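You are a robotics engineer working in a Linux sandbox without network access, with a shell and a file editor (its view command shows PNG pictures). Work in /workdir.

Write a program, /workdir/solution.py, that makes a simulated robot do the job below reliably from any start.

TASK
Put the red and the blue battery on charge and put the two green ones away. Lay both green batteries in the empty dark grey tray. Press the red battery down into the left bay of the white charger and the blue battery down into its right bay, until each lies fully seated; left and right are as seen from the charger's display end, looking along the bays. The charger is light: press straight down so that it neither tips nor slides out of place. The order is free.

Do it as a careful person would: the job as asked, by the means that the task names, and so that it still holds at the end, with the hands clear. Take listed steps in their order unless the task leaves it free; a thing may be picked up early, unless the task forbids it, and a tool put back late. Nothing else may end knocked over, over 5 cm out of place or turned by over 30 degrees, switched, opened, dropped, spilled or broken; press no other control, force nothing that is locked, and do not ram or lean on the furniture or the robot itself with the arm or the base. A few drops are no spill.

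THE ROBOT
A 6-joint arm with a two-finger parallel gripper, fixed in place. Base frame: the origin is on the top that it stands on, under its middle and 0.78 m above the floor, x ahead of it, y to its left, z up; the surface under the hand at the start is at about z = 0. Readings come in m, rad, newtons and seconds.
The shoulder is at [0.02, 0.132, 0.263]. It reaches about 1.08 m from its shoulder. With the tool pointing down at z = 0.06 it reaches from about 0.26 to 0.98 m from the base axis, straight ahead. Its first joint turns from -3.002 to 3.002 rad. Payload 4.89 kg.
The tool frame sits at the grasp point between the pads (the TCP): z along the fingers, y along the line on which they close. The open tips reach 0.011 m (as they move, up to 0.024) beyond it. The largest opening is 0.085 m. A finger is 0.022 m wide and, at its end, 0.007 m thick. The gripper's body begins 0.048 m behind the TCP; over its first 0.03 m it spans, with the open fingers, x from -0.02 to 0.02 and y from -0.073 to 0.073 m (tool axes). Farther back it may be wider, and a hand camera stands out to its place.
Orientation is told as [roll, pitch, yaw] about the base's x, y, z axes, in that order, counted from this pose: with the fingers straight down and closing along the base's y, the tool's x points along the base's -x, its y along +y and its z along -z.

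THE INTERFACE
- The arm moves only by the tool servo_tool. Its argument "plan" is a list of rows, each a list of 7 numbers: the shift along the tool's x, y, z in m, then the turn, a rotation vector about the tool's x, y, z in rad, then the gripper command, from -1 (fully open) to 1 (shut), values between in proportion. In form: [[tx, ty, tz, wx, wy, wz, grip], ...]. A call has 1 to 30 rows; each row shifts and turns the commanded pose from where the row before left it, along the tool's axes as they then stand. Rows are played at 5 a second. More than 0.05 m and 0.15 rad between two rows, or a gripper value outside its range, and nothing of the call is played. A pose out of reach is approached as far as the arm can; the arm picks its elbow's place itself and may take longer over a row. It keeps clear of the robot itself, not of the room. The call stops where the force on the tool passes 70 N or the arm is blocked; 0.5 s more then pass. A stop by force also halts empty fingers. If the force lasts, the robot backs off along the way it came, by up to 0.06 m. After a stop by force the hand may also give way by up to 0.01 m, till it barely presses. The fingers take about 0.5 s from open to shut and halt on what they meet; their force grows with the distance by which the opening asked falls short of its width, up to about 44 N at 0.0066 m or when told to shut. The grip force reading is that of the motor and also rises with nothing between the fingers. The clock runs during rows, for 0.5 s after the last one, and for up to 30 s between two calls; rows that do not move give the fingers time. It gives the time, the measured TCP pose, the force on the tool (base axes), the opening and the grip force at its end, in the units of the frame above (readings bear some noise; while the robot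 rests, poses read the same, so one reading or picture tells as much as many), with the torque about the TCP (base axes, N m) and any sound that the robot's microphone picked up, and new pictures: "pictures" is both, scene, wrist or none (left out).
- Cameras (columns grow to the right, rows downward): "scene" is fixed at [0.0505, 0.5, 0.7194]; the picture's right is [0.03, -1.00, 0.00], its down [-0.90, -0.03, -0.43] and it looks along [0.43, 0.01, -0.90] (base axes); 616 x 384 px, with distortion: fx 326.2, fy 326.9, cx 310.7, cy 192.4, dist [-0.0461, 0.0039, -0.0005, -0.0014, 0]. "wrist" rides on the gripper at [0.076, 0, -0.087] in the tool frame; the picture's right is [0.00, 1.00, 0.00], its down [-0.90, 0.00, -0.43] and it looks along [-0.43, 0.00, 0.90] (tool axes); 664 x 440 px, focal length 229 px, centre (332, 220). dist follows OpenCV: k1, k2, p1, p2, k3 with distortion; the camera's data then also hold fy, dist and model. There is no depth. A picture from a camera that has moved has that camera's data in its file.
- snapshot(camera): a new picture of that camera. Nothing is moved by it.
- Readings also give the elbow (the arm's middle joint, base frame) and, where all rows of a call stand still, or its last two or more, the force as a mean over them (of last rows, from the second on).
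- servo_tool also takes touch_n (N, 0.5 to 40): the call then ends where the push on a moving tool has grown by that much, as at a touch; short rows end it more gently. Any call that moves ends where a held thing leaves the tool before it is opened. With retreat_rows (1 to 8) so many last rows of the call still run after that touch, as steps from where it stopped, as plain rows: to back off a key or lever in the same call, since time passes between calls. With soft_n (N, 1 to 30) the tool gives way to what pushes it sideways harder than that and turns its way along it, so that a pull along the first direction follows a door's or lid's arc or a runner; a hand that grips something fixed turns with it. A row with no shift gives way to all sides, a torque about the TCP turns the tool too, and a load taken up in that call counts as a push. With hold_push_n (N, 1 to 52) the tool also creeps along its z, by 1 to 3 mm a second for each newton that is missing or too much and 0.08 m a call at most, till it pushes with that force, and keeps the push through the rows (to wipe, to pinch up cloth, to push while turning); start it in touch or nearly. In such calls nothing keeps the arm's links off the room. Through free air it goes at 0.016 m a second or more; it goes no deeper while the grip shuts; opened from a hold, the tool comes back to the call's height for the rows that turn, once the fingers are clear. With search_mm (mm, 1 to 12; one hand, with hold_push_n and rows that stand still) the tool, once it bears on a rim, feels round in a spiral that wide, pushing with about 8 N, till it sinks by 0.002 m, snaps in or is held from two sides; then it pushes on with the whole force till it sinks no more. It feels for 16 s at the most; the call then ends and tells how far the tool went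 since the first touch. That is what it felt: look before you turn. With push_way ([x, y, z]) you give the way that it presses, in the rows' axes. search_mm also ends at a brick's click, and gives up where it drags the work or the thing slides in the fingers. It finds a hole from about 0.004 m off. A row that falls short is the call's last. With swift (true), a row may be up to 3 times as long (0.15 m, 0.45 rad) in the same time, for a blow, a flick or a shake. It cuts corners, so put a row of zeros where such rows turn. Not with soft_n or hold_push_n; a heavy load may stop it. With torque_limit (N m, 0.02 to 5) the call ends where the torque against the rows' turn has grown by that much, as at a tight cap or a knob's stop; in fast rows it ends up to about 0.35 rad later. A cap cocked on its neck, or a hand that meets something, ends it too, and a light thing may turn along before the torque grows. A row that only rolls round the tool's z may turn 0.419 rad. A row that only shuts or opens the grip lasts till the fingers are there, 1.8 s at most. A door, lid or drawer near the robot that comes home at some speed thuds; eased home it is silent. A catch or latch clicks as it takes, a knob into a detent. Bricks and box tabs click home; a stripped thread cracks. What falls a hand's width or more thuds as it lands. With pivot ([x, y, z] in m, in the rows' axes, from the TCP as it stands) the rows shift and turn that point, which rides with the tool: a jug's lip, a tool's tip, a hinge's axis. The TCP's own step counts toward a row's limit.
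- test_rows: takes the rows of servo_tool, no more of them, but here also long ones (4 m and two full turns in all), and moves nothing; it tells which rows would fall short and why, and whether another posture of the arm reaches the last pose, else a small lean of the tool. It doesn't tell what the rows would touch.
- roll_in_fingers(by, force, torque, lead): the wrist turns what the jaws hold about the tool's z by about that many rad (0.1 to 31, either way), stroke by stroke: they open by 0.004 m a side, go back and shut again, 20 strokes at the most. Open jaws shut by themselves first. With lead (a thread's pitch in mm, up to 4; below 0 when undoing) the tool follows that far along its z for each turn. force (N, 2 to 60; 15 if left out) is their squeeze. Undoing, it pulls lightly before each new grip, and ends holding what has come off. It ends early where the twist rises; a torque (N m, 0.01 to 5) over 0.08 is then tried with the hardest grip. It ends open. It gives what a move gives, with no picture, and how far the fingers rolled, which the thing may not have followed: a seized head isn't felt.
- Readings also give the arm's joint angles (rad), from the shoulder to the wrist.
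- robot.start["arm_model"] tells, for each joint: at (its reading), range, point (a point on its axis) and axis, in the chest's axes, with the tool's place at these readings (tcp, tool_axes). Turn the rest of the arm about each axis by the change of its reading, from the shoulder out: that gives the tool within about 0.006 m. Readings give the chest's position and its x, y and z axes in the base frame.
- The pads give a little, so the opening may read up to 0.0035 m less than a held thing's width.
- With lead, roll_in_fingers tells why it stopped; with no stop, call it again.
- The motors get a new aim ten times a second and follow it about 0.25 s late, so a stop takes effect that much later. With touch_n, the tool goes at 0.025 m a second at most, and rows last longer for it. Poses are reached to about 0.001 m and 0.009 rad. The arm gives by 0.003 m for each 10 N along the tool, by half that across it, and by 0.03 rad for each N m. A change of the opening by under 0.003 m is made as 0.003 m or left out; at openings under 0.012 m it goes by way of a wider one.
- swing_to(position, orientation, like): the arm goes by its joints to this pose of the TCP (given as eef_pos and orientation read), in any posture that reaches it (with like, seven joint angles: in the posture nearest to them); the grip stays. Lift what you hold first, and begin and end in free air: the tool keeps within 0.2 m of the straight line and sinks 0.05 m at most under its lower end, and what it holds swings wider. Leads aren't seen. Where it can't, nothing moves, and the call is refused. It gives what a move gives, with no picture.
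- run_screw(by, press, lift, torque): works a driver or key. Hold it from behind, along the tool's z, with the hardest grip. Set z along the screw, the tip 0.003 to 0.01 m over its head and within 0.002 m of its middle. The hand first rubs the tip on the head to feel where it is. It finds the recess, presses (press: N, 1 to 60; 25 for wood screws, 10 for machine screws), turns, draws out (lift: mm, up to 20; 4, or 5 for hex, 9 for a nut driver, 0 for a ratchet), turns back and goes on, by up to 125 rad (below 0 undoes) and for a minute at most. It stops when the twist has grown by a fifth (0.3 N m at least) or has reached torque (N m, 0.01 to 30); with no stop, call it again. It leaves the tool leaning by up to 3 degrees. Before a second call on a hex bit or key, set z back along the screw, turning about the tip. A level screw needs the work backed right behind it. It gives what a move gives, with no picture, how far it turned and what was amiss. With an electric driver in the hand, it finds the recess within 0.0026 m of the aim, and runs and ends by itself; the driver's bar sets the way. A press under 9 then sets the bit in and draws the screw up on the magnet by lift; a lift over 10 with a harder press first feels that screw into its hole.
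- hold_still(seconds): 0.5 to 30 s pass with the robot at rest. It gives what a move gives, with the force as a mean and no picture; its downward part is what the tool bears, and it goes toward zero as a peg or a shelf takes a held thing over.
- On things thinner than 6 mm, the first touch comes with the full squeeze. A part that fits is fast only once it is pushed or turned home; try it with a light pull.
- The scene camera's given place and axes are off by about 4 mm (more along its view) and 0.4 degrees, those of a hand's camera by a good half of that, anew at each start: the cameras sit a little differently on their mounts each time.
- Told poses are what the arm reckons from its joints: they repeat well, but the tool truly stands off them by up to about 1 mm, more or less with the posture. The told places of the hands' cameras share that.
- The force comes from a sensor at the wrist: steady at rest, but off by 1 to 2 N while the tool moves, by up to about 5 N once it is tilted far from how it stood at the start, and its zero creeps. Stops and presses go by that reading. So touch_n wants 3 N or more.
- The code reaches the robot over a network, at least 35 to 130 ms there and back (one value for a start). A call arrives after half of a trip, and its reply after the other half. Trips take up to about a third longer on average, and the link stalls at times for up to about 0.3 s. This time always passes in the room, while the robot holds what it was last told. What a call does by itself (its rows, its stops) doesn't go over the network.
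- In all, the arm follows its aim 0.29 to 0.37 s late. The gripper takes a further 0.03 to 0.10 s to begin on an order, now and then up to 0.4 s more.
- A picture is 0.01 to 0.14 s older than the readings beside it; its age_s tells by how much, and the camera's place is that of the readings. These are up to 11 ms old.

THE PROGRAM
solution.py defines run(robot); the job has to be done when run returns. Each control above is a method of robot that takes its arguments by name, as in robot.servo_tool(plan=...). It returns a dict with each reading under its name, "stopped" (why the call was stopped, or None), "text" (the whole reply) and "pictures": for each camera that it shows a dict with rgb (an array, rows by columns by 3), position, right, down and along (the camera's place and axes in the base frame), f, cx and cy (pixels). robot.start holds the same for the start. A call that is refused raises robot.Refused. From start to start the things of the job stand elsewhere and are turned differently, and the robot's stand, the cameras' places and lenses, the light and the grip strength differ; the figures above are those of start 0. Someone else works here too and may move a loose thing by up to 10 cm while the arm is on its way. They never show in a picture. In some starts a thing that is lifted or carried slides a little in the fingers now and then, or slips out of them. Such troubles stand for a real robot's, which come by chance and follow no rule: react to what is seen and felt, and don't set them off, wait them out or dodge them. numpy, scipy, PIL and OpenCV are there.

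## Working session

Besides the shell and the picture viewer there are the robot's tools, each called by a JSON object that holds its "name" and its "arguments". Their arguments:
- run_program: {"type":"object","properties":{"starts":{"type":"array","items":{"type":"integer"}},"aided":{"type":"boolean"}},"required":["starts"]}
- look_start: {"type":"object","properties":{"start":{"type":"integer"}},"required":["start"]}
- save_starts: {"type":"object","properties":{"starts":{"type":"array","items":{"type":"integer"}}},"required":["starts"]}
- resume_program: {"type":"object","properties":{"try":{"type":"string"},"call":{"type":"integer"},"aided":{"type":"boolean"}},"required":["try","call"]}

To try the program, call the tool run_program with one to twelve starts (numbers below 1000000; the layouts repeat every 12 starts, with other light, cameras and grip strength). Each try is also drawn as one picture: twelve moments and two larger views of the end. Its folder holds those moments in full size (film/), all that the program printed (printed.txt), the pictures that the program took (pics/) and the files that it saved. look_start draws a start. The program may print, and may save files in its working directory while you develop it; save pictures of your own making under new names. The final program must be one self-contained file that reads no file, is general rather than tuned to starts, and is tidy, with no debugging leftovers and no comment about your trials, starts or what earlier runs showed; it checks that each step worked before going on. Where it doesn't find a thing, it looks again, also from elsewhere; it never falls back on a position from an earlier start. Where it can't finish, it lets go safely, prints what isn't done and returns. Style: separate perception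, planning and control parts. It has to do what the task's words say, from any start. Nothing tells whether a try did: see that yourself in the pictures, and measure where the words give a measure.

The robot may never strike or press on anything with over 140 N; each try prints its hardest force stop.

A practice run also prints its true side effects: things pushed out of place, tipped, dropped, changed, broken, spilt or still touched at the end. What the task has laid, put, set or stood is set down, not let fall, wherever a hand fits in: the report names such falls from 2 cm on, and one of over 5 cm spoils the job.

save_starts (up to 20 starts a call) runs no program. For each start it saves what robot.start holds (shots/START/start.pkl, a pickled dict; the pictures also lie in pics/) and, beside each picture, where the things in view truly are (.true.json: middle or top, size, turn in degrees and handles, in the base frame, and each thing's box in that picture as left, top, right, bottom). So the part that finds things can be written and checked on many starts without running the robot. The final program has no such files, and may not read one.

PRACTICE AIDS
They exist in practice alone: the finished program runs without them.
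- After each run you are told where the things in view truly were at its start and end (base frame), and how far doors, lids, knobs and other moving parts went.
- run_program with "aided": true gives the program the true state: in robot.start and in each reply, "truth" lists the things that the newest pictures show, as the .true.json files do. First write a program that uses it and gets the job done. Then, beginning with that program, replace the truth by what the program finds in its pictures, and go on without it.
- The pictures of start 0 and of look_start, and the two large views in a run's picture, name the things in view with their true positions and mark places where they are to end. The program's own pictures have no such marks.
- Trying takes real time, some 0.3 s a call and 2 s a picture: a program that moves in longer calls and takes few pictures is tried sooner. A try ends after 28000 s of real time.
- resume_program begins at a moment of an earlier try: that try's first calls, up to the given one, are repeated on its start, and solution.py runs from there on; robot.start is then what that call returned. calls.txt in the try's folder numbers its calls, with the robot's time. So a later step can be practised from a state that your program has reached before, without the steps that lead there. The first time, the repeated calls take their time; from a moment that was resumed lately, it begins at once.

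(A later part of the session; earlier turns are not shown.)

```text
truly, at the start (base frame, m): rechargeable battery middle [0.498, 0.56, 0.007], turned -156.0 degrees; battery tray top [0.732, 0.47, 0.003], turned -135.0 degrees; rechargeable battery middle [0.45, 0.508, 0.007], turned -99.0 degrees; aa battery middle [0.599, 0.408, 0.007], turned -4.0 degrees; left charger bay top [0.731, 0.327, 0.02], turned -135.0 degrees; aa battery middle [0.535, 0.329, 0.007], turned -43.0 degrees; right charger bay top [0.706, 0.301, 0.02], turned -135.0 degrees; tape rewind key middle [0.42, 0.181, 0.053], slid to -0.0 (shut 0.0, open 0.003); demo cassette middle [0.491, 0.272, 0.005], turned -122.0 degrees; tape play key middle [0.399, 0.16, 0.053], slid to -0.0 (shut 0.0, open 0.003); tape stop key middle [0.378, 0.139, 0.053], slid to -0.0 (shut 0.0, open 0.003); drums cassette middle [0.585, 0.243, 0.005], turned -144.0 degrees; tape forward key middle [0.356, 0.117, 0.053], slid to -0.0 (shut 0.0, open 0.003); cassette lid middle [0.449, 0.088, 0.052], turned to 0.0 degrees (shut 0.0, open 95.0); battery charger middle [0.707, 0.325, 0.014], turned -135.0 degrees
truly, at the end (base frame, m): rechargeable battery middle [0.744, 0.481, 0.01], turned -135.0 degrees; battery tray top [0.732, 0.471, 0.003], turned -135.0 degrees; rechargeable battery middle [0.727, 0.465, 0.01], turned -135.0 degrees; aa battery middle [0.731, 0.325, 0.031], turned 134.0 degrees; left charger bay top [0.731, 0.327, 0.02], turned -135.0 degrees; aa battery middle [0.536, 0.329, 0.007], turned -43.0 degrees; right charger bay top [0.706, 0.301, 0.02], turned -135.0 degrees; battery tray middle [0.732, 0.471, 0.007], turned -135.0 degrees; battery charger middle [0.707, 0.325, 0.014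], turned -135.0 degrees; demo cassette middle [0.491, 0.272, 0.005], turned -122.0 degrees; drums cassette middle [0.585, 0.243, 0.005], turned -144.0 degrees; tape rewind key middle [0.42, 0.181, 0.053], slid to -0.0 (shut 0.0, open 0.003); choir cassette middle [0.596, 0.137, 0.005], turned -114.0 degrees; tape play key middle [0.399, 0.16, 0.053], slid to -0.0 (shut 0.0, open 0.003); charger lead middle [0.917, 0.387, 0.003]; tape stop key middle [0.378, 0.139, 0.053], slid to -0.0 (shut 0.0, open 0.003)
truly, parts that move: tape rewind key slides from 0 (shut) to 3 (open) mm: -0 at the start, -0 to -0 on the way, -0 at the end; tape play key slides from 0 (shut) to 3 (open) mm: -0 at the start, -0 to -0 on the way, -0 at the end; tape stop key slides from 0 (shut) to 3 (open) mm: -0 at the start, -0 to -0 on the way, -0 at the end; tape forward key slides from 0 (shut) to 3 (open) mm: -0 at the start, -0 to -0 on the way, -0 at the end; cassette lid turns from 0 (shut) to 95 (open) degrees: 0 at the start, 0 to 0 on the way, 0 at the end; studio mains switch turns from -14 (shut) to 14 (open) degrees: 14 at the start, 14 to 14 on the way, 14 at the end; top pedestal drawer slides from 0 (shut) to 455 (open) mm: 0 at the start, 0 to 0 on the way, 0 at the end
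 0.47, 0.09] [0.7331, 0.4701, 0.0899] [-0.002, 0.004, -0.783] F [0.5, -0.6, -0.3] op 0.0853 0.0 []
 t 92.2 cmd [0.732, 0.47, 0.08] [0.733, 0.4699, 0.0798] [-0.002, 0.004, -0.783] F [-0.1, 0.3, 0.0] op 0.0853 0.1 []
look t 94.8 cmd [0.45, 0.508, 0.09] [0.4508, 0.5075, 0.0911] [-0.002, 0.004, -0.783] F [-0.3, -0.6, -0.4] op 0.0853 0.0 []
look2 t 96.8 cmd [0.4698, 0.5049, 0.06] [0.4705, 0.504, 0.0607] [-0.004, 0.006, -0.154] F [-0.2, -0.8, 0.0] op 0.0853 0.0 []
 t 98.1 cmd [0.45, 0.508, 0.05] [0.4503, 0.5071, 0.0507] [-0.004, 0.006, -0.154] F [0.5, -0.9, 0.6] op 0.0284 0.0 []
down t 100.1 cmd [0.45, 0.508, 0.027] [0.4506, 0.5073, 0.0284] [-0.004, 0.006, -0.154] F [0.4, -1.4, -0.5] op 0.0284 0.0 []
grasp t 101.3 cmd [0.45, 0.508, 0.027] [0.4505, 0.5073, 0.0284] [-0.004, 0.006, -0.154] F [0.4, -1.7, 0.0] op 0.014 38.7 ['joint angles: [0.703, 0.733, 0.0, 1.74, 2.468, 1.569, 0.857]']
      re [0.743, 0.481, 0.01] -135.0 26 | re [0.45, 0.507, 0.007] -99.0 2 | aa [0.731, 0.325, 0.031] 134.0 16 | aa [0.536, 0.329, 0.007] -43.0 13
lift t 102.6 cmd [0.45, 0.508, 0.068] [0.4509, 0.5074, 0.0696] [-0.004, 0.006, -0.154] F [0.2, -1.1, -1.4] op 0.014 38.7 []
trayhover t 105.7 cmd [0.7193, 0.4573, 0.06] [0.7194, 0.4566, 0.0607] [0.004, 0.005, -0.785] F [0.1, -0.4, -0.7] op 0.014 39.2 []
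      re [0.743, 0.481, 0.01] -135.0 26 | re [0.719, 0.457, 0.039] -135.0 2 | aa [0.731, 0.325, 0.031] 134.0 16 | aa [0.536, 0.329, 0.007] -43.0 13
 t 106.7 cmd [0.7193, 0.4573, 0.05] [0.7196, 0.4569, 0.0507] [0.003, 0.005, -0.784] F [0.0, -1.0, 0.2] op 0.014 38.7 []
set t 109.8 cmd [0.7193, 0.4573, 0.024] [0.7203, 0.4575, 0.0313] [0.003, 0.005, -0.784] F [0.1, -0.8, 0.3] op 0.014 38.6 ['stopped in row 12: the force on the tool changed by as much as was asked; the commanded pose now lies on the r']
grip t 111.0 cmd [0.7193, 0.4573, 0.0313] [0.7203, 0.4575, 0.0313] [0.003, 0.005, -0.784] F [0.6, -0.5, -0.2] op 0.0228 0.1 ['joint angles: [0.436, 1.019, 0.0, 1.124, 2.145, 1.566, 1.22]']
 t 112.2 cmd [0.7193, 0.4573, 0.07] [0.7202, 0.4574, 0.0693] [-0.002, 0.007, -0.784] F [-0.5, -1.4, -1.4] op 0.0228 0.1 []
tray t 113.9 cmd [0.732, 0.47, 0.09] [0.7325, 0.4701, 0.0896] [-0.002, 0.005, -0.784] F [0.5, -0.6, -0.1] op 0.0853 0.1 []
end t 115.7 cmd [0.5908, 0.4337, 0.2] [0.5919, 0.4326, 0.1995] [0.002, 0.005, -0.784] F [0.4, -0.9, -0.8] op 0.0853 0.0 []
      re [0.744, 0.481, 0.01] -135.0 26 | re [0.727, 0.465, 0.01] -135.0 83 | aa [0.731, 0.325, 0.031] 134.0 16 | aa [0.536, 0.329, 0.007] -43.0 13

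start 5: the program ran to its end; ended at 113 s after 63 calls; force stops 0; side effects: none; picture: runs/005_start5/film.png
truly, at the start (base frame, m): rechargeable battery middle [0.011, 0.837, 0.007], turned 1.0 degrees; battery tray top [0.185, 0.85, 0.003], turned -90.0 degrees; rechargeable battery middle [0.02, 0.7, 0.007], turned -90.0 degrees; aa battery middle [0.155, 0.759, 0.007], turned 80.0 degrees; left charger bay top [0.286, 0.748, 0.02], turned -90.0 degrees; aa battery middle [0.153, 0.681, 0.007], turned -14.0 degrees; right charger bay top [0.286, 0.712, 0.02], turned -90.0 degrees; tape rewind key middle [0.169, 0.425, 0.053], slid to -0.0 (shut 0.0, open 0.003); tape play key middle [0.169, 0.395, 0.053], slid to -0.0 (shut 0.0, open 0.003); tape stop key middle [0.169, 0.365, 0.053], slid to -0.0 (shut 0.0, open 0.003); cassette lid middle [0.255, 0.38, 0.052], turned to 0.0 degrees (shut 0.0, open 95.0); tape forward key middle [0.169, 0.335, 0.053], slid to -0.0 (shut 0.0, open 0.003); cassette recorder middle [0.27, 0.38, 0.025], turned -90.0 degrees; demo cassette middle [0.155, 0.54, 0.005], turned -77.0 degrees; choir cassette middle [0.325, 0.518, 0.005], turned -69.0 degrees; drums cassette middle [0.242, 0.585, 0.005], turned -99.0 degrees
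truly, at the end (base frame, m): rechargeable battery middle [0.186, 0.865, 0.01], turned 90.0 degrees; battery tray top [0.185, 0.85, 0.003], turned -90.0 degrees; rechargeable battery middle [0.184, 0.83, 0.01], turned -90.0 degrees; aa battery middle [0.287, 0.749, 0.027], turned 180.0 degrees; left charger bay top [0.286, 0.748, 0.02], turned -90.0 degrees; aa battery middle [0.288, 0.713, 0.027], turned 180.0 degrees; right charger bay top [0.286, 0.712, 0.02], turned -90.0 degrees; battery tray middle [0.185, 0.85, 0.007], turned -90.0 degrees; battery charger middle [0.27, 0.73, 0.014], turned -90.0 degrees; drums cassette middle [0.242, 0.585, 0.005], turned -99.0 degrees; demo cassette middle [0.155, 0.54, 0.005], turned -77.0 degrees; charger lead middle [0.375, 0.922, 0.003]; choir cassette middle [0.325, 0.518, 0.005], turned -69.0 degrees; tape rewind key middle [0.169, 0.425, 0.053], slid to -0.0 (shut 0.0, open 0.003); tape play key middle [0.169, 0.395, 0.053], slid to -0.0 (shut 0.0, open 0.003); tape stop key middle [0.169, 0.365, 0.053], slid to -0.0 (shut 0.0, open 0.003)
truly, parts that move: tape rewind key slides from 0 (shut) to 3 (open) mm: -0 at the start, -0 to -0 on the way, -0 at the end; tape play key slides from 0 (shut) to 3 (open) mm: -0 at the start, -0 to -0 on the way, -0 at the end; tape stop key slides from 0 (shut) to 3 (open) mm: -0 at the start, -0 to -0 on the way, -0 at the end; cassette lid turns from 0 (shut) to 95 (open) degrees: 0 at the start, 0 to 0 on the way, 0 at the end; tape forward key slides from 0 (shut) to 3 (open) mm: -0 at the start, -0 to -0 on the way, -0 at the end; studio mains switch turns from -14 (shut) to 14 (open) degrees: 14 at the start, 14 to 14 on the way, 14 at the end
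p 0.0852 0.1 []
tray t 92.0 cmd [0.185, 0.85, 0.09] [0.1853, 0.8502, 0.0891] [-0.002, -0.002, -3.142] F [-0.4, 0.4, 0.2] op 0.0852 0.1 []
 t 92.9 cmd [0.185, 0.85, 0.08] [0.1865, 0.8504, 0.0797] [0.0, -0.002, -3.142] F [0.2, 0.0, 0.5] op 0.0852 0.1 []
look t 95.0 cmd [0.02, 0.7, 0.09] [0.0208, 0.7003, 0.0901] [-0.002, -0.002, -3.142] F [-0.4, 0.5, 0.6] op 0.0852 0.0 []
look2 t 96.1 cmd [0.0, 0.7, 0.06] [0.001, 0.7005, 0.06] [-0.002, -0.002, -3.142] F [-0.6, 0.4, 0.2] op 0.0852 0.0 []
 t 97.3 cmd [0.02, 0.7, 0.05] [0.0212, 0.7006, 0.0506] [-0.002, -0.003, -3.142] F [-0.2, 0.4, 0.1] op 0.0281 0.0 []
down t 99.2 cmd [0.02, 0.7, 0.027] [0.0213, 0.7009, 0.0272] [-0.002, -0.002, -3.142] F [-0.8, 0.0, 0.9] op 0.0281 0.2 []
grasp t 100.3 cmd [0.02, 0.7, 0.027] [0.0213, 0.7009, 0.0272] [-0.002, -0.002, -3.142] F [-1.0, 0.0, 0.9] op 0.0139 34.3 ['joint angles: [1.433, 0.833, 0.0, 1.534, 2.368, 1.569, -1.709]']
      re [0.186, 0.865, 0.01] 90.0 35 | re [0.02, 0.701, 0.007] -90.0 2 | aa [0.287, 0.749, 0.027] 180.0 4 | aa [0.288, 0.713, 0.027] 180.0 4
lift t 101.6 cmd [0.02, 0.7, 0.068] [0.0212, 0.7001, 0.0688] [-0.002, -0.002, -3.142] F [-0.9, 0.1, -0.2] op 0.0139 34.9 []
trayhover t 104.2 cmd [0.185, 0.832, 0.06] [0.1858, 0.8328, 0.0603] [-0.002, -0.002, -3.142] F [-0.4, 0.3, 0.1] op 0.0139 35.0 []
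      re [0.186, 0.865, 0.01] 90.0 35 | re [0.184, 0.833, 0.04] -90.0 2 | aa [0.287, 0.749, 0.027] 180.0 4 | aa [0.288, 0.713, 0.027] 180.0 4
 t 105.1 cmd [0.185, 0.832, 0.05] [0.1857, 0.8327, 0.0502] [-0.002, -0.002, -3.142] F [-0.6, 0.3, 0.3] op 0.0139 35.0 []
set t 108.2 cmd [0.185, 0.832, 0.024] [0.1856, 0.8331, 0.03] [-0.002, -0.002, -3.142] F [-0.3, -0.1, 1.4] op 0.0139 35.1 ['stopped in row 13: the force on the tool changed by as much as was asked; the commanded pose now lies on the r']
grip t 109.3 cmd [0.185, 0.832, 0.03] [0.1856, 0.833, 0.0299] [-0.002, -0.002, -3.142] F [-0.2, -0.3, 0.9] op 0.0224 0.0 ['joint angles: [1.26, 1.117, 0.0, 0.925, 2.042, 1.567, -1.881]']
 t 110.6 cmd [0.185, 0.832, 0.07] [0.1854, 0.833, 0.0695] [-0.002, -0.002, -3.142] F [-0.2, 0.0, 0.0] op 0.0224 0.1 []
tray t 111.8 cmd [0.185, 0.85, 0.09] [0.1852, 0.8507, 0.0898] [-0.002, -0.002, -3.142] F [-0.7, 0.2, -0.3] op 0.0852 0.1 []
end t 113.3 cmd [0.135, 0.7625, 0.2] [0.1352, 0.7628, 0.2] [-0.007, -0.002, 3.141] F [-0.4, 0.2, 0.0] op 0.0852 0.0 []
      re [0.186, 0.865, 0.01] 90.0 35 | re [0.184, 0.83, 0.01] -90.0 27 | aa [0.287, 0.749, 0.027] 180.0 4 | aa [0.288, 0.713, 0.027] 180.0 4

start 6: the program ran to its end; ended at 112 s after 59 calls; force stops 0; side effects: cell was not pressed home; picture: runs/005_start6/film.png
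truly, at the start (base frame, m): rechargeable battery middle [0.505, 0.582, 0.007], turned -122.0 degrees; battery tray top [0.696, 0.435, 0.003], turned -135.0 degrees; rechargeable battery middle [0.472, 0.467, 0.007], turned 17.0 degrees; aa battery middle [0.573, 0.403, 0.007], turned -135.0 degrees; left charger bay top [0.696, 0.291, 0.02], turned -135.0 degrees; aa battery middle [0.491, 0.32, 0.007], turned -42.0 degrees; right charger bay top [0.67, 0.266, 0.02], turned -135.0 degrees; copy key middle [0.349, -0.146, 0.036], slid to -0.0 (shut 0.0, open 0.002); back-up dock middle [0.382, -0.148, 0.017], turned -146.0 degrees; cassette lid middle [0.414, 0.053, 0.052], turned to 0.0 degrees (shut 0.0, open 95.0); test key middle [0.241, -0.043, 0.043], slid to -0.0 (shut 0.0, open 0.002); cassette recorder middle [0.424, 0.043, 0.025], turned -135.0 degrees; cable tester middle [0.26, -0.054, 0.02], turned -122.0 degrees; tape forward key middle [0.321, 0.082, 0.053], slid to -0.0 (shut 0.0, open 0.003); tape stop key middle [0.342, 0.103, 0.053], slid to -0.0 (shut 0.0, open 0.003); recorder lead middle [0.526, -0.116, 0.008]
truly, at the end (base frame, m): rechargeable battery middle [0.581, 0.55, 0.007], turned 54.0 degrees; battery tray top [0.697, 0.435, 0.003], turned -135.0 degrees; rechargeable battery middle [0.673, 0.412, 0.01], turned -135.0 degrees; aa battery middle [0.697, 0.291, 0.027], turned 135.0 degrees; left charger bay top [0.696, 0.292, 0.02], turned -135.0 degrees; aa battery middle [0.672, 0.267, 0.027], turned 135.0 degrees; right charger bay top [0.67, 0.266, 0.02], turned -135.0 degrees; battery tray middle [0.697, 0.435, 0.007], turned -135.0 degrees; battery charger middle [0.672, 0.29, 0.014], turned -135.0 degrees; drums cassette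 middle [0.549, 0.207, 0.005], turned -144.0 degrees; demo cassette middle [0.456, 0.237, 0.005], turned -122.0 degrees; studio mains switch middle [0.874, 0.343, 0.03], turned to 14.0 degrees (shut -14.0, open 14.0); tape rewind key middle [0.385, 0.146, 0.053], slid to -0.0 (shut 0.0, open 0.003); choir cassette middle [0.561, 0.101, 0.005], turned -114.0 degrees; charger lead middle [0.881, 0.352, 0.003]; tape play key middle [0.363, 0.125, 0.053], slid to -0.0 (shut 0.0, open 0.003)
truly, parts that move: copy key slides from 0 (shut) to 2 (open) mm: -0 at the start, -0 to -0 on the way, -0 at the end; cassette lid turns from 0 (shut) to 95 (open) degrees: 0 at the start, 0 to 0 on the way, 0 at the end; test key slides from 0 (shut) to 2 (open) mm: -0 at the start, -0 to -0 on the way, -0 at the end; tape forward key slides from 0 (shut) to 3 (open) mm: -0 at the start, -0 to -0 on the way, -0 at the end; tape stop key slides from 0 (shut) to 3 (open) mm: -0 at the start, -0 to -0 on the way, -0 at the end; studio mains switch turns from -14 (shut) to 14 (open) degrees: 14 at the start, 14 to 14 on the way, 14 at the end; tape rewind key slides from 0 (shut) to 3 (open) mm: -0 at the start, -0 to -0 on the way, -0 at the end; tape play key slides from 0 (shut) to 3 (open) mm: -0 at the start, -0 to -0 on the way, -0 at the end
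[0.6166, 0.5085, 0.08] [0.6168, 0.5088, 0.0797] [-0.002, 0.0, -0.675] F [0.7, -0.1, 0.3] op 0.0 20.8 []
tray t 88.6 cmd [0.696, 0.435, 0.09] [0.6963, 0.4348, 0.0898] [-0.002, 0.002, -0.677] F [0.0, 0.1, 0.2] op 0.0 21.2 []
 t 90.2 cmd [0.696, 0.435, 0.08] [0.6969, 0.4353, 0.0798] [-0.003, 0.0, -0.677] F [-0.2, 0.1, 0.8] op 0.0851 0.0 []
look t 92.3 cmd [0.472, 0.467, 0.09] [0.4728, 0.4668, 0.0903] [-0.002, 0.0, -0.675] F [0.4, -0.4, 0.6] op 0.0851 0.0 []
look2 t 94.3 cmd [0.4778, 0.4479, 0.06] [0.4791, 0.4484, 0.0609] [-0.005, 0.002, -1.272] F [-0.2, -0.1, 0.7] op 0.0851 0.1 []
 t 95.7 cmd [0.472, 0.467, 0.05] [0.4725, 0.4674, 0.0508] [-0.005, 0.002, -1.272] F [0.5, -0.7, 0.4] op 0.0281 0.1 []
down t 97.7 cmd [0.472, 0.467, 0.027] [0.4728, 0.4674, 0.0278] [-0.005, 0.002, -1.272] F [0.3, 0.4, 1.1] op 0.0281 0.2 []
grasp t 98.8 cmd [0.472, 0.467, 0.027] [0.4727, 0.4674, 0.0277] [-0.005, 0.002, -1.272] F [0.2, 0.3, 1.2] op 0.0139 25.8 ['joint angles: [0.63, 0.71, 0.0, 1.796, 2.501, 1.567, 1.901]']
      re [0.581, 0.55, 0.007] 54.0 110 | re [0.473, 0.467, 0.007] 17.0 2
lift t 100.2 cmd [0.472, 0.467, 0.068] [0.4727, 0.4674, 0.0687] [-0.005, 0.002, -1.272] F [0.2, -0.7, -0.4] op 0.0139 26.0 []
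trayhover t 103.0 cmd [0.6833, 0.4223, 0.06] [0.684, 0.423, 0.0599] [-0.002, 0.005, -0.786] F [-0.4, -0.1, -0.2] op 0.0139 25.3 []
      re [0.581, 0.55, 0.007] 54.0 110 | re [0.684, 0.423, 0.039] 45.0 2 | aa [0.672, 0.267, 0.027] 135.0 13
 t 104.0 cmd [0.6833, 0.4223, 0.05] [0.6841, 0.4229, 0.0502] [-0.002, 0.005, -0.786] F [0.0, 0.0, 1.0] op 0.0139 25.9 []
set t 107.1 cmd [0.6833, 0.4223, 0.024] [0.6841, 0.423, 0.0307] [0.0, 0.003, -0.786] F [0.5, 0.0, 1.7] op 0.0139 25.6 ['stopped in row 13: the force on the tool changed by as much as was asked; the commanded pose now lies on the r']
grip t 108.3 cmd [0.6833, 0.4223, 0.0307] [0.6841, 0.423, 0.0306] [0.0, 0.003, -0.786] F [-0.2, -0.2, 1.1] op 0.0221 0.2 ['joint angles: [0.415, 0.922, 0.0, 1.333, 2.251, 1.567, 1.203]']
 t 109.4 cmd [0.6833, 0.4223, 0.07] [0.6841, 0.4231, 0.0699] [0.0, 0.003, -0.786] F [0.4, -0.5, -0.1] op 0.0221 0.1 []
tray t 110.6 cmd [0.696, 0.435, 0.09] [0.6972, 0.4352, 0.0895] [-0.002, 0.003, -0.786] F [-0.3, 0.2, 0.2] op 0.0851 0.1 []
end t 112.4 cmd [0.5722, 0.4163, 0.2] [0.5731, 0.417, 0.1999] [0.002, 0.003, -0.785] F [0.0, 0.0, 0.5] op 0.0851 0.1 []
      re [0.581, 0.55, 0.007] 54.0 110 | re [0.673, 0.412, 0.01] -135.0 131 | aa [0.697, 0.291, 0.027] 135.0 12 | aa [0.672, 0.267, 0.027] 135.0 13

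start 7: the program ran to its end; ended at 114 s after 63 calls; force stops 0; side effects: none; picture: runs/005_start7/film.png
truly, at the start (base frame, m): rechargeable battery middle [0.079, 0.78, 0.007], turned 118.0 degrees; battery tray top [0.185, 0.85, 0.003], turned -90.0 degrees; rechargeable battery middle [0.018, 0.689, 0.007], turned 56.0 degrees; aa battery middle [0.159, 0.734, 0.007], turned -93.0 degrees; left charger bay top [0.286, 0.748, 0.02], turned -90.0 degrees; aa battery middle [0.135, 0.623, 0.007], turned -37.0 degrees; right charger bay top [0.286, 0.712, 0.02], turned -90.0 degrees; tape rewind key middle [0.169, 0.425, 0.053], slid to -0.0 (shut 0.0, open 0.003); tape play key middle [0.169, 0.395, 0.053], slid to -0.0 (shut 0.0, open 0.003); tape stop key middle [0.169, 0.365, 0.053], slid to -0.0 (shut 0.0, open 0.003); cassette lid middle [0.255, 0.38, 0.052], turned to 0.0 degrees (shut 0.0, open 95.0); tape forward key middle [0.169, 0.335, 0.053], slid to -0.0 (shut 0.0, open 0.003); cassette recorder middle [0.27, 0.38, 0.025], turned -90.0 degrees; demo cassette middle [0.155, 0.54, 0.005], turned -77.0 degrees; choir cassette middle [0.325, 0.518, 0.005], turned -69.0 degrees; drums cassette middle [0.242, 0.585, 0.005], turned -99.0 degrees
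truly, at the end (base frame, m): rechargeable battery middle [0.185, 0.865, 0.01], turned 90.0 degrees; battery tray top [0.185, 0.85, 0.003], turned -90.0 degrees; rechargeable battery middle [0.185, 0.829, 0.01], turned 90.0 degrees; aa battery middle [0.286, 0.749, 0.027], turned 180.0 degrees; left charger bay top [0.286, 0.748, 0.02], turned -90.0 degrees; aa battery middle [0.286, 0.713, 0.027], turned -180.0 degrees; right charger bay top [0.286, 0.712, 0.02], turned -90.0 degrees; battery charger middle [0.27, 0.73, 0.014], turned -90.0 degrees; battery tray middle [0.185, 0.85, 0.007], turned -90.0 degrees; drums cassette middle [0.242, 0.585, 0.005], turned -99.0 degrees; demo cassette middle [0.155, 0.54, 0.005], turned -77.0 degrees; choir cassette middle [0.325, 0.518, 0.005], turned -69.0 degrees; tape rewind key middle [0.169, 0.425, 0.053], slid to -0.0 (shut 0.0, open 0.003); charger lead middle [0.375, 0.922, 0.003]; tape play key middle [0.169, 0.395, 0.053], slid to -0.0 (shut 0.0, open 0.003); tape stop key middle [0.169, 0.365, 0.053], slid to -0.0 (shut 0.0, open 0.003)
truly, parts that move: tape rewind key slides from 0 (shut) to 3 (open) mm: -0 at the start, -0 to -0 on the way, -0 at the end; tape play key slides from 0 (shut) to 3 (open) mm: -0 at the start, -0 to -0 on the way, -0 at the end; tape stop key slides from 0 (shut) to 3 (open) mm: -0 at the start, -0 to -0 on the way, -0 at the end; cassette lid turns from 0 (shut) to 95 (open) degrees: 0 at the start, 0 to 0 on the way, 0 at the end; tape forward key slides from 0 (shut) to 3 (open) mm: -0 at the start, -0 to -0 on the way, -0 at the end; studio mains switch turns from -14 (shut) to 14 (open) degrees: 14 at the start, 14 to 14 on the way, 14 at the end
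] F [0.9, -0.3, -0.4] op 0.0848 0.0 []
tray t 90.9 cmd [0.185, 0.85, 0.09] [0.1851, 0.8501, 0.09] [0.002, -0.002, 0.002] F [1.1, -0.2, -0.4] op 0.0848 0.0 []
 t 91.9 cmd [0.185, 0.85, 0.08] [0.1852, 0.85, 0.0797] [0.002, -0.002, 0.002] F [0.5, 0.2, 0.6] op 0.0848 0.1 []
look t 94.1 cmd [0.018, 0.689, 0.09] [0.0181, 0.6889, 0.09] [0.003, -0.004, 0.002] F [1.0, 0.3, 0.1] op 0.0848 0.2 []
look2 t 96.0 cmd [0.0346, 0.6778, 0.06] [0.0354, 0.678, 0.0596] [0.0, -0.002, -0.597] F [0.5, 0.2, 0.0] op 0.0848 0.0 []
 t 97.4 cmd [0.018, 0.689, 0.05] [0.0185, 0.6891, 0.05] [0.0, -0.002, -0.595] F [0.8, -0.1, -0.2] op 0.0279 0.0 []
down t 99.4 cmd [0.018, 0.689, 0.027] [0.0185, 0.6895, 0.0269] [0.0, -0.002, -0.595] F [0.6, 0.1, 0.4] op 0.0279 0.1 []
grasp t 100.5 cmd [0.018, 0.689, 0.027] [0.0185, 0.6895, 0.0268] [0.0, -0.002, -0.595] F [0.8, 0.1, 0.2] op 0.014 38.6 ['joint angles: [1.436, 0.815, 0.0, 1.571, 2.386, 1.573, 2.032]']
      re [0.185, 0.865, 0.01] 90.0 32 | re [0.019, 0.689, 0.007] 56.0 2 | aa [0.286, 0.749, 0.027] 180.0 13 | aa [0.286, 0.713, 0.027] -180.0 3
lift t 101.9 cmd [0.018, 0.689, 0.068] [0.0185, 0.6894, 0.0684] [0.0, -0.002, -0.595] F [0.7, -0.1, -0.9] op 0.014 39.1 []
trayhover t 104.7 cmd [0.185, 0.832, 0.06] [0.1853, 0.8322, 0.0605] [0.0, 0.004, -0.003] F [0.6, -0.2, -0.3] op 0.014 39.0 []
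      re [0.185, 0.865, 0.01] 90.0 32 | re [0.185, 0.832, 0.041] 90.0 2 | aa [0.286, 0.749, 0.027] 180.0 13 | aa [0.286, 0.713, 0.027] -180.0 3
 t 105.6 cmd [0.185, 0.832, 0.05] [0.1853, 0.8321, 0.0507] [0.0, 0.004, -0.003] F [0.0, 0.0, -0.2] op 0.014 39.1 []
set t 108.9 cmd [0.185, 0.832, 0.024] [0.1854, 0.8326, 0.0301] [0.0, 0.002, -0.003] F [0.7, 0.1, 0.9] op 0.014 38.8 ['stopped in row 13: the force on the tool changed by as much as was asked; the commanded pose now lies on the r']
grip t 110.1 cmd [0.185, 0.832, 0.0301] [0.1853, 0.8326, 0.0301] [0.0, 0.002, -0.003] F [0.3, -0.6, -0.1] op 0.0224 0.0 ['joint angles: [1.262, 1.115, 0.0, 0.925, 2.04, 1.569, 1.264]']
 t 111.2 cmd [0.185, 0.832, 0.07] [0.1851, 0.8323, 0.0697] [0.0, 0.002, -0.003] F [0.8, -0.7, -0.6] op 0.0224 0.1 []
tray t 112.4 cmd [0.185, 0.85, 0.09] [0.185, 0.8502, 0.0892] [0.0, 0.002, -0.003] F [1.0, -0.5, -0.7] op 0.0848 0.0 []
end t 114.2 cmd [0.1437, 0.7373, 0.2] [0.1437, 0.738, 0.1995] [0.003, 0.002, -0.004] F [0.5, 0.5, -0.5] op 0.0848 0.1 []
      re [0.185, 0.865, 0.01] 90.0 32 | re [0.185, 0.829, 0.01] 90.0 30 | aa [0.286, 0.749, 0.027] 180.0 13 | aa [0.286, 0.713, 0.027] -180.0 3

start 8: the program ran to its end; ended at 101 s after 59 calls; force stops 0; side effects: none; picture: runs/005_start8/film.png
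truly, at the start (base frame, m): rechargeable battery middle [0.023, 0.785, 0.007], turned 174.0 degrees; battery tray top [0.185, 0.8, 0.003], turned -90.0 degrees; rechargeable battery middle [0.017, 0.657, 0.007], turned -63.0 degrees; aa battery middle [0.134, 0.705, 0.007], turned 128.0 degrees; left charger bay top [0.286, 0.698, 0.02], turned -90.0 degrees; aa battery middle [0.136, 0.627, 0.007], turned 129.0 degrees; right charger bay top [0.286, 0.662, 0.02], turned -90.0 degrees; cassette lid middle [0.255, 0.33, 0.052], turned to 0.0 degrees (shut 0.0, open 95.0); tape rewind key middle [0.169, 0.375, 0.053], slid to -0.0 (shut 0.0, open 0.003); tape play key middle [0.169, 0.345, 0.053], slid to -0.0 (shut 0.0, open 0.003); tape stop key middle [0.169, 0.315, 0.053], slid to -0.0 (shut 0.0, open 0.003); cassette recorder middle [0.27, 0.33, 0.025], turned -90.0 degrees; tape forward key middle [0.169, 0.285, 0.053], slid to -0.0 (shut 0.0, open 0.003); choir cassette middle [0.325, 0.468, 0.005], turned -69.0 degrees; demo cassette middle [0.155, 0.49, 0.005], turned -77.0 degrees; drums cassette middle [0.242, 0.535, 0.005], turned -99.0 degrees
truly, at the end (base frame, m): rechargeable battery middle [0.183, 0.815, 0.01], turned 90.0 degrees; battery tray top [0.185, 0.8, 0.003], turned -90.0 degrees; rechargeable battery middle [0.106, 0.724, 0.007], turned -72.0 degrees; aa battery middle [0.286, 0.664, 0.027], turned -180.0 degrees; right charger bay top [0.286, 0.662, 0.02], turned -90.0 degrees; battery tray middle [0.185, 0.8, 0.007], turned -90.0 degrees; battery charger middle [0.27, 0.68, 0.014], turned -90.0 degrees; drums cassette middle [0.242, 0.535, 0.005], turned -99.0 degrees; demo cassette middle [0.155, 0.49, 0.005], turned -77.0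 degrees; charger lead middle [0.375, 0.872, 0.003]; choir cassette middle [0.325, 0.468, 0.005], turned -69.0 degrees; tape rewind key middle [0.169, 0.375, 0.053], slid to -0.0 (shut 0.0, open 0.003); tape play key middle [0.169, 0.345, 0.053], slid to -0.0 (shut 0.0, open 0.003); tape stop key middle [0.169, 0.315, 0.053], slid to -0.0 (shut 0.0, open 0.003); cassette lid middle [0.255, 0.33, 0.052], turned to 0.0 degrees (shut 0.0, open 95.0); cassette recorder middle [0.27, 0.33, 0.025], turned -90.0 degrees
truly, parts that move: cassette lid turns from 0 (shut) to 95 (open) degrees: 0 at the start, 0 to 0 on the way, 0 at the end; tape rewind key slides from 0 (shut) to 3 (open) mm: -0 at the start, -0 to -0 on the way, -0 at the end; tape play key slides from 0 (shut) to 3 (open) mm: -0 at the start, -0 to -0 on the way, -0 at the end; tape stop key slides from 0 (shut) to 3 (open) mm: -0 at the start, -0 to -0 on the way, -0 at the end; tape forward key slides from 0 (shut) to 3 (open) mm: -0 at the start, -0 to -0 on the way, -0 at the end; studio mains switch turns from -14 (shut) to 14 (open) degrees: 14 at the start, 14 to 14 on the way, 14 at the end
set t 80.8 cmd [0.185, 0.818, 0.024] [0.1841, 0.8189, 0.0305] [0.002, 0.0, 0.002] F [0.1, 0.4, 0.7] op 0.014 43.3 ['stopped in row 13: the force on the tool changed by as much as was asked; the commanded pose now lies on the r']
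grip t 81.9 cmd [0.185, 0.818, 0.0305] [0.184, 0.8188, 0.0305] [0.002, 0.0, 0.003] F [-0.3, 0.1, 0.1] op 0.0222 0.2 ['joint angles: [1.258, 1.079, 0.0, 1.0, 2.08, 1.569, 1.255]']
 t 83.0 cmd [0.185, 0.818, 0.07] [0.1841, 0.8187, 0.0696] [0.002, 0.0, 0.003] F [0.1, 0.2, -0.1] op 0.0222 0.0 []
 t 84.5 cmd [0.185, 0.818, 0.08] [0.1843, 0.8185, 0.0801] [0.002, 0.0, 0.003] F [0.1, 0.3, -1.2] op 0.0846 0.0 []
tray t 85.6 cmd [0.185, 0.8, 0.09] [0.1844, 0.8008, 0.0901] [0.002, 0.0, 0.003] F [0.3, 0.1, 0.0] op 0.0846 0.1 []
 t 86.5 cmd [0.185, 0.8, 0.08] [0.1844, 0.8004, 0.0799] [0.002, 0.002, 0.003] F [0.3, -0.1, -0.1] op 0.0846 0.1 []
look t 88.6 cmd [0.017, 0.657, 0.09] [0.0169, 0.6572, 0.0897] [0.002, 0.0, 0.003] F [0.3, 0.7, -0.2] op 0.0846 0.0 []
look2 t 90.3 cmd [0.0348, 0.6661, 0.06] [0.0347, 0.667, 0.0599] [-0.002, 0.004, 0.47] F [-0.2, -0.7, 0.5] op 0.0846 0.2 []
 t 91.6 cmd [0.017, 0.657, 0.05] [0.0171, 0.6573, 0.05] [0.0, 0.002, 0.47] F [-0.1, -0.2, -0.3] op 0.0277 0.0 []
down t 93.5 cmd [0.017, 0.657, 0.027] [0.017, 0.6575, 0.027] [-0.002, 0.004, 0.47] F [0.4, 0.1, 0.1] op 0.0277 0.0 []
grasp t 94.6 cmd [0.017, 0.657, 0.027] [0.017, 0.6575, 0.0269] [-0.002, 0.004, 0.47] F [0.6, -0.1, 0.0] op 0.014 42.7 ['joint angles: [1.431, 0.764, 0.0, 1.681, 2.443, 1.569, 0.962]']
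      re [0.183, 0.815, 0.01] 90.0 31 | re [0.017, 0.657, 0.007] -63.0 2 | aa [0.286, 0.699, 0.027] -180.0 11 | aa [0.286, 0.664, 0.027] -180.0 3
lift t 95.9 cmd [0.017, 0.657, 0.068] [0.0171, 0.6572, 0.0682] [-0.002, 0.004, 0.47] F [1.0, -0.5, -1.3] op 0.014 43.4 []
trayhover t 97.8 cmd [0.185, 0.782, 0.06] [0.1408, 0.7509, 0.0623] [-0.001, 0.007, 0.126] F [0.5, 0.2, -1.2] op 0.0 34.4 ['stopped in row 7: the held thing left the tool; the commanded pose is now the measured one']
      re [0.183, 0.815, 0.01] 90.0 31 | re [0.106, 0.724, 0.007] -72.0 19 | aa [0.286, 0.699, 0.027] -180.0 11 | aa [0.286, 0.664, 0.027] -180.0 3
LOST
tray t 99.1 cmd [0.185, 0.8, 0.09] [0.185, 0.8013, 0.0902] [-0.001, 0.007, 0.126] F [-0.6, -0.3, -0.6] op 0.0 34.3 []
end t 100.6 cmd [0.1302, 0.712, 0.2] [0.13, 0.713, 0.2011] [0.002, 0.005, 0.125] F [0.4, 0.2, 0.8] op 0.0 34.4 []
      re [0.183, 0.815, 0.01] 90.0 31 | re [0.106, 0.724, 0.007] -72.0 19 | aa [0.286, 0.664, 0.027] -180.0 3

start 9: the program ran to its end; ended at 112 s after 63 calls; force stops 0; side effects: none; picture: runs/005_start9/film.png
truly, at the start (base frame, m): rechargeable battery middle [0.513, 0.589, 0.007], turned -178.0 degrees; battery tray top [0.732, 0.47, 0.003], turned -135.0 degrees; rechargeable battery middle [0.445, 0.536, 0.007], turned 114.0 degrees; aa battery middle [0.614, 0.465, 0.007], turned 176.0 degrees; left charger bay top [0.731, 0.327, 0.02], turned -135.0 degrees; aa battery middle [0.558, 0.399, 0.007], turned -174.0 degrees; right charger bay top [0.706, 0.301, 0.02], turned -135.0 degrees; tape rewind key middle [0.42, 0.181, 0.053], slid to -0.0 (shut 0.0, open 0.003); tape play key middle [0.399, 0.16, 0.053], slid to -0.0 (shut 0.0, open 0.003); tape stop key middle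 [0.378, 0.139, 0.053], slid to -0.0 (shut 0.0, open 0.003); cassette lid middle [0.449, 0.088, 0.052], turned to 0.0 degrees (shut 0.0, open 95.0); tape forward key middle [0.356, 0.117, 0.053], slid to -0.0 (shut 0.0, open 0.003); cassette recorder middle [0.46, 0.078, 0.025], turned -135.0 degrees; demo cassette middle [0.491, 0.272, 0.005], turned -122.0 degrees; drums cassette middle [0.585, 0.243, 0.005], turned -144.0 degrees; choir cassette middle [0.596, 0.136, 0.005], turned -114.0 degrees
truly, at the end (base frame, m): rechargeable battery middle [0.748, 0.486, 0.01], turned -134.0 degrees; battery tray top [0.732, 0.47, 0.003], turned -135.0 degrees; rechargeable battery middle [0.713, 0.451, 0.01], turned 45.0 degrees; aa battery middle [0.732, 0.328, 0.027], turned 135.0 degrees; left charger bay top [0.732, 0.327, 0.02], turned -135.0 degrees; aa battery middle [0.706, 0.301, 0.027], turned 135.0 degrees; right charger bay top [0.706, 0.302, 0.02], turned -135.0 degrees; battery tray middle [0.732, 0.47, 0.007], turned -135.0 degrees; battery charger middle [0.708, 0.326, 0.014], turned -135.0 degrees; demo cassette middle [0.491, 0.272, 0.005], turned -122.0 degrees; drums cassette middle [0.585, 0.243, 0.005], turned -144.0 degrees; studio mains switch middle [0.909, 0.378, 0.03], turned to 14.0 degrees (shut -14.0, open 14.0); tape rewind key middle [0.42, 0.181, 0.053], slid to -0.0 (shut 0.0, open 0.003); choir cassette middle [0.596, 0.136, 0.005], turned -114.0 degrees; charger lead middle [0.917, 0.387, 0.003]; tape play key middle [0.399, 0.16, 0.053], slid to -0.0 (shut 0.0, open 0.003)
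truly, parts that move: tape rewind key slides from 0 (shut) to 3 (open) mm: -0 at the start, -0 to -0 on the way, -0 at the end; tape play key slides from 0 (shut) to 3 (open) mm: -0 at the start, -0 to -0 on the way, -0 at the end; tape stop key slides from 0 (shut) to 3 (open) mm: -0 at the start, -0 to -0 on the way, -0 at the end; cassette lid turns from 0 (shut) to 95 (open) degrees: 0 at the start, 0 to 0 on the way, 0 at the end; tape forward key slides from 0 (shut) to 3 (open) mm: -0 at the start, -0 to -0 on the way, -0 at the end; studio mains switch turns from -14 (shut) to 14 (open) degrees: 14 at the start, 14 to 14 on the way, 14 at the end
, -0.785] F [0.0, 0.0, 0.0] op 0.0853 0.2 []
tray t 87.0 cmd [0.732, 0.47, 0.09] [0.7325, 0.4704, 0.0901] [0.002, 0.002, -0.785] F [0.3, 0.1, 0.3] op 0.0853 0.1 []
 t 88.0 cmd [0.732, 0.47, 0.08] [0.7325, 0.4703, 0.0797] [0.002, 0.002, -0.785] F [-0.1, 0.2, 1.0] op 0.0853 0.0 []
look t 90.5 cmd [0.445, 0.536, 0.09] [0.4456, 0.5364, 0.09] [0.002, 0.0, -0.785] F [0.2, -0.3, 0.2] op 0.0853 0.1 []
look2 t 93.3 cmd [0.4633, 0.5441, 0.06] [0.4643, 0.5443, 0.0598] [0.0, 0.003, 0.419] F [0.0, 0.0, 0.8] op 0.0853 0.1 []
 t 94.7 cmd [0.445, 0.536, 0.05] [0.4455, 0.5362, 0.0503] [0.0, 0.003, 0.419] F [-0.1, 0.0, 0.3] op 0.0286 0.2 []
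down t 96.7 cmd [0.445, 0.536, 0.027] [0.4456, 0.5363, 0.0274] [0.0, 0.003, 0.419] F [-0.2, 0.0, 0.6] op 0.0286 0.2 []
grasp t 97.9 cmd [0.445, 0.536, 0.027] [0.4456, 0.5363, 0.0273] [0.0, 0.003, 0.419] F [-0.1, 0.2, 0.6] op 0.0139 39.8 ['joint angles: [0.742, 0.766, 0.0, 1.674, 2.436, 1.569, 0.325]']
      re [0.74, 0.478, 0.01] -135.0 58 | re [0.445, 0.536, 0.007] 114.0 1 | aa [0.732, 0.328, 0.027] 135.0 7
lift t 99.2 cmd [0.445, 0.536, 0.068] [0.4452, 0.5359, 0.0678] [0.0, 0.005, 0.419] F [-0.4, 0.0, -0.3] op 0.0139 39.8 []
trayhover t 102.6 cmd [0.7193, 0.4573, 0.06] [0.7194, 0.4571, 0.0597] [0.002, -0.003, -0.783] F [-0.6, 0.1, 0.0] op 0.0139 39.9 []
      re [0.74, 0.478, 0.01] -135.0 58 | re [0.719, 0.457, 0.039] 45.0 1 | aa [0.732, 0.328, 0.027] 135.0 7 | aa [0.706, 0.301, 0.027] 135.0 14
 t 103.6 cmd [0.7193, 0.4573, 0.05] [0.7198, 0.4574, 0.0502] [0.002, -0.003, -0.782] F [-0.1, 0.1, 0.3] op 0.0139 40.2 []
set t 106.6 cmd [0.7193, 0.4573, 0.024] [0.7197, 0.4573, 0.0305] [0.004, -0.002, -0.784] F [-0.2, -0.2, 1.0] op 0.0139 40.1 ['stopped in row 12: the force on the tool changed by as much as was asked; the commanded pose now lies on the r']
grip t 107.8 cmd [0.7193, 0.4573, 0.0305] [0.7196, 0.4573, 0.0305] [0.002, -0.002, -0.784] F [-0.6, -0.3, 0.6] op 0.0224 0.1 ['joint angles: [0.44, 1.019, 0.0, 1.127, 2.15, 1.573, 1.222]']
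 t 108.9 cmd [0.7193, 0.4573, 0.07] [0.7196, 0.4574, 0.0701] [0.004, -0.003, -0.784] F [-0.1, 0.0, -0.2] op 0.0224 0.1 []
tray t 110.1 cmd [0.732, 0.47, 0.09] [0.7318, 0.4701, 0.0898] [0.002, -0.002, -0.784] F [-0.8, 0.1, 0.5] op 0.0853 0.0 []
end t 112.0 cmd [0.5988, 0.4643, 0.2] [0.5994, 0.4644, 0.2002] [0.004, -0.002, -0.784] F [0.2, 0.1, 0.7] op 0.0853 0.1 []
      re [0.748, 0.486, 0.01] -134.0 32 | re [0.713, 0.451, 0.01] 45.0 78 | aa [0.732, 0.328, 0.027] 135.0 7 | aa [0.706, 0.301, 0.027] 135.0 14

start 10: the program ran to its end; ended at 101 s after 59 calls; force stops 0; side effects: none; picture: runs/005_start10/film.png
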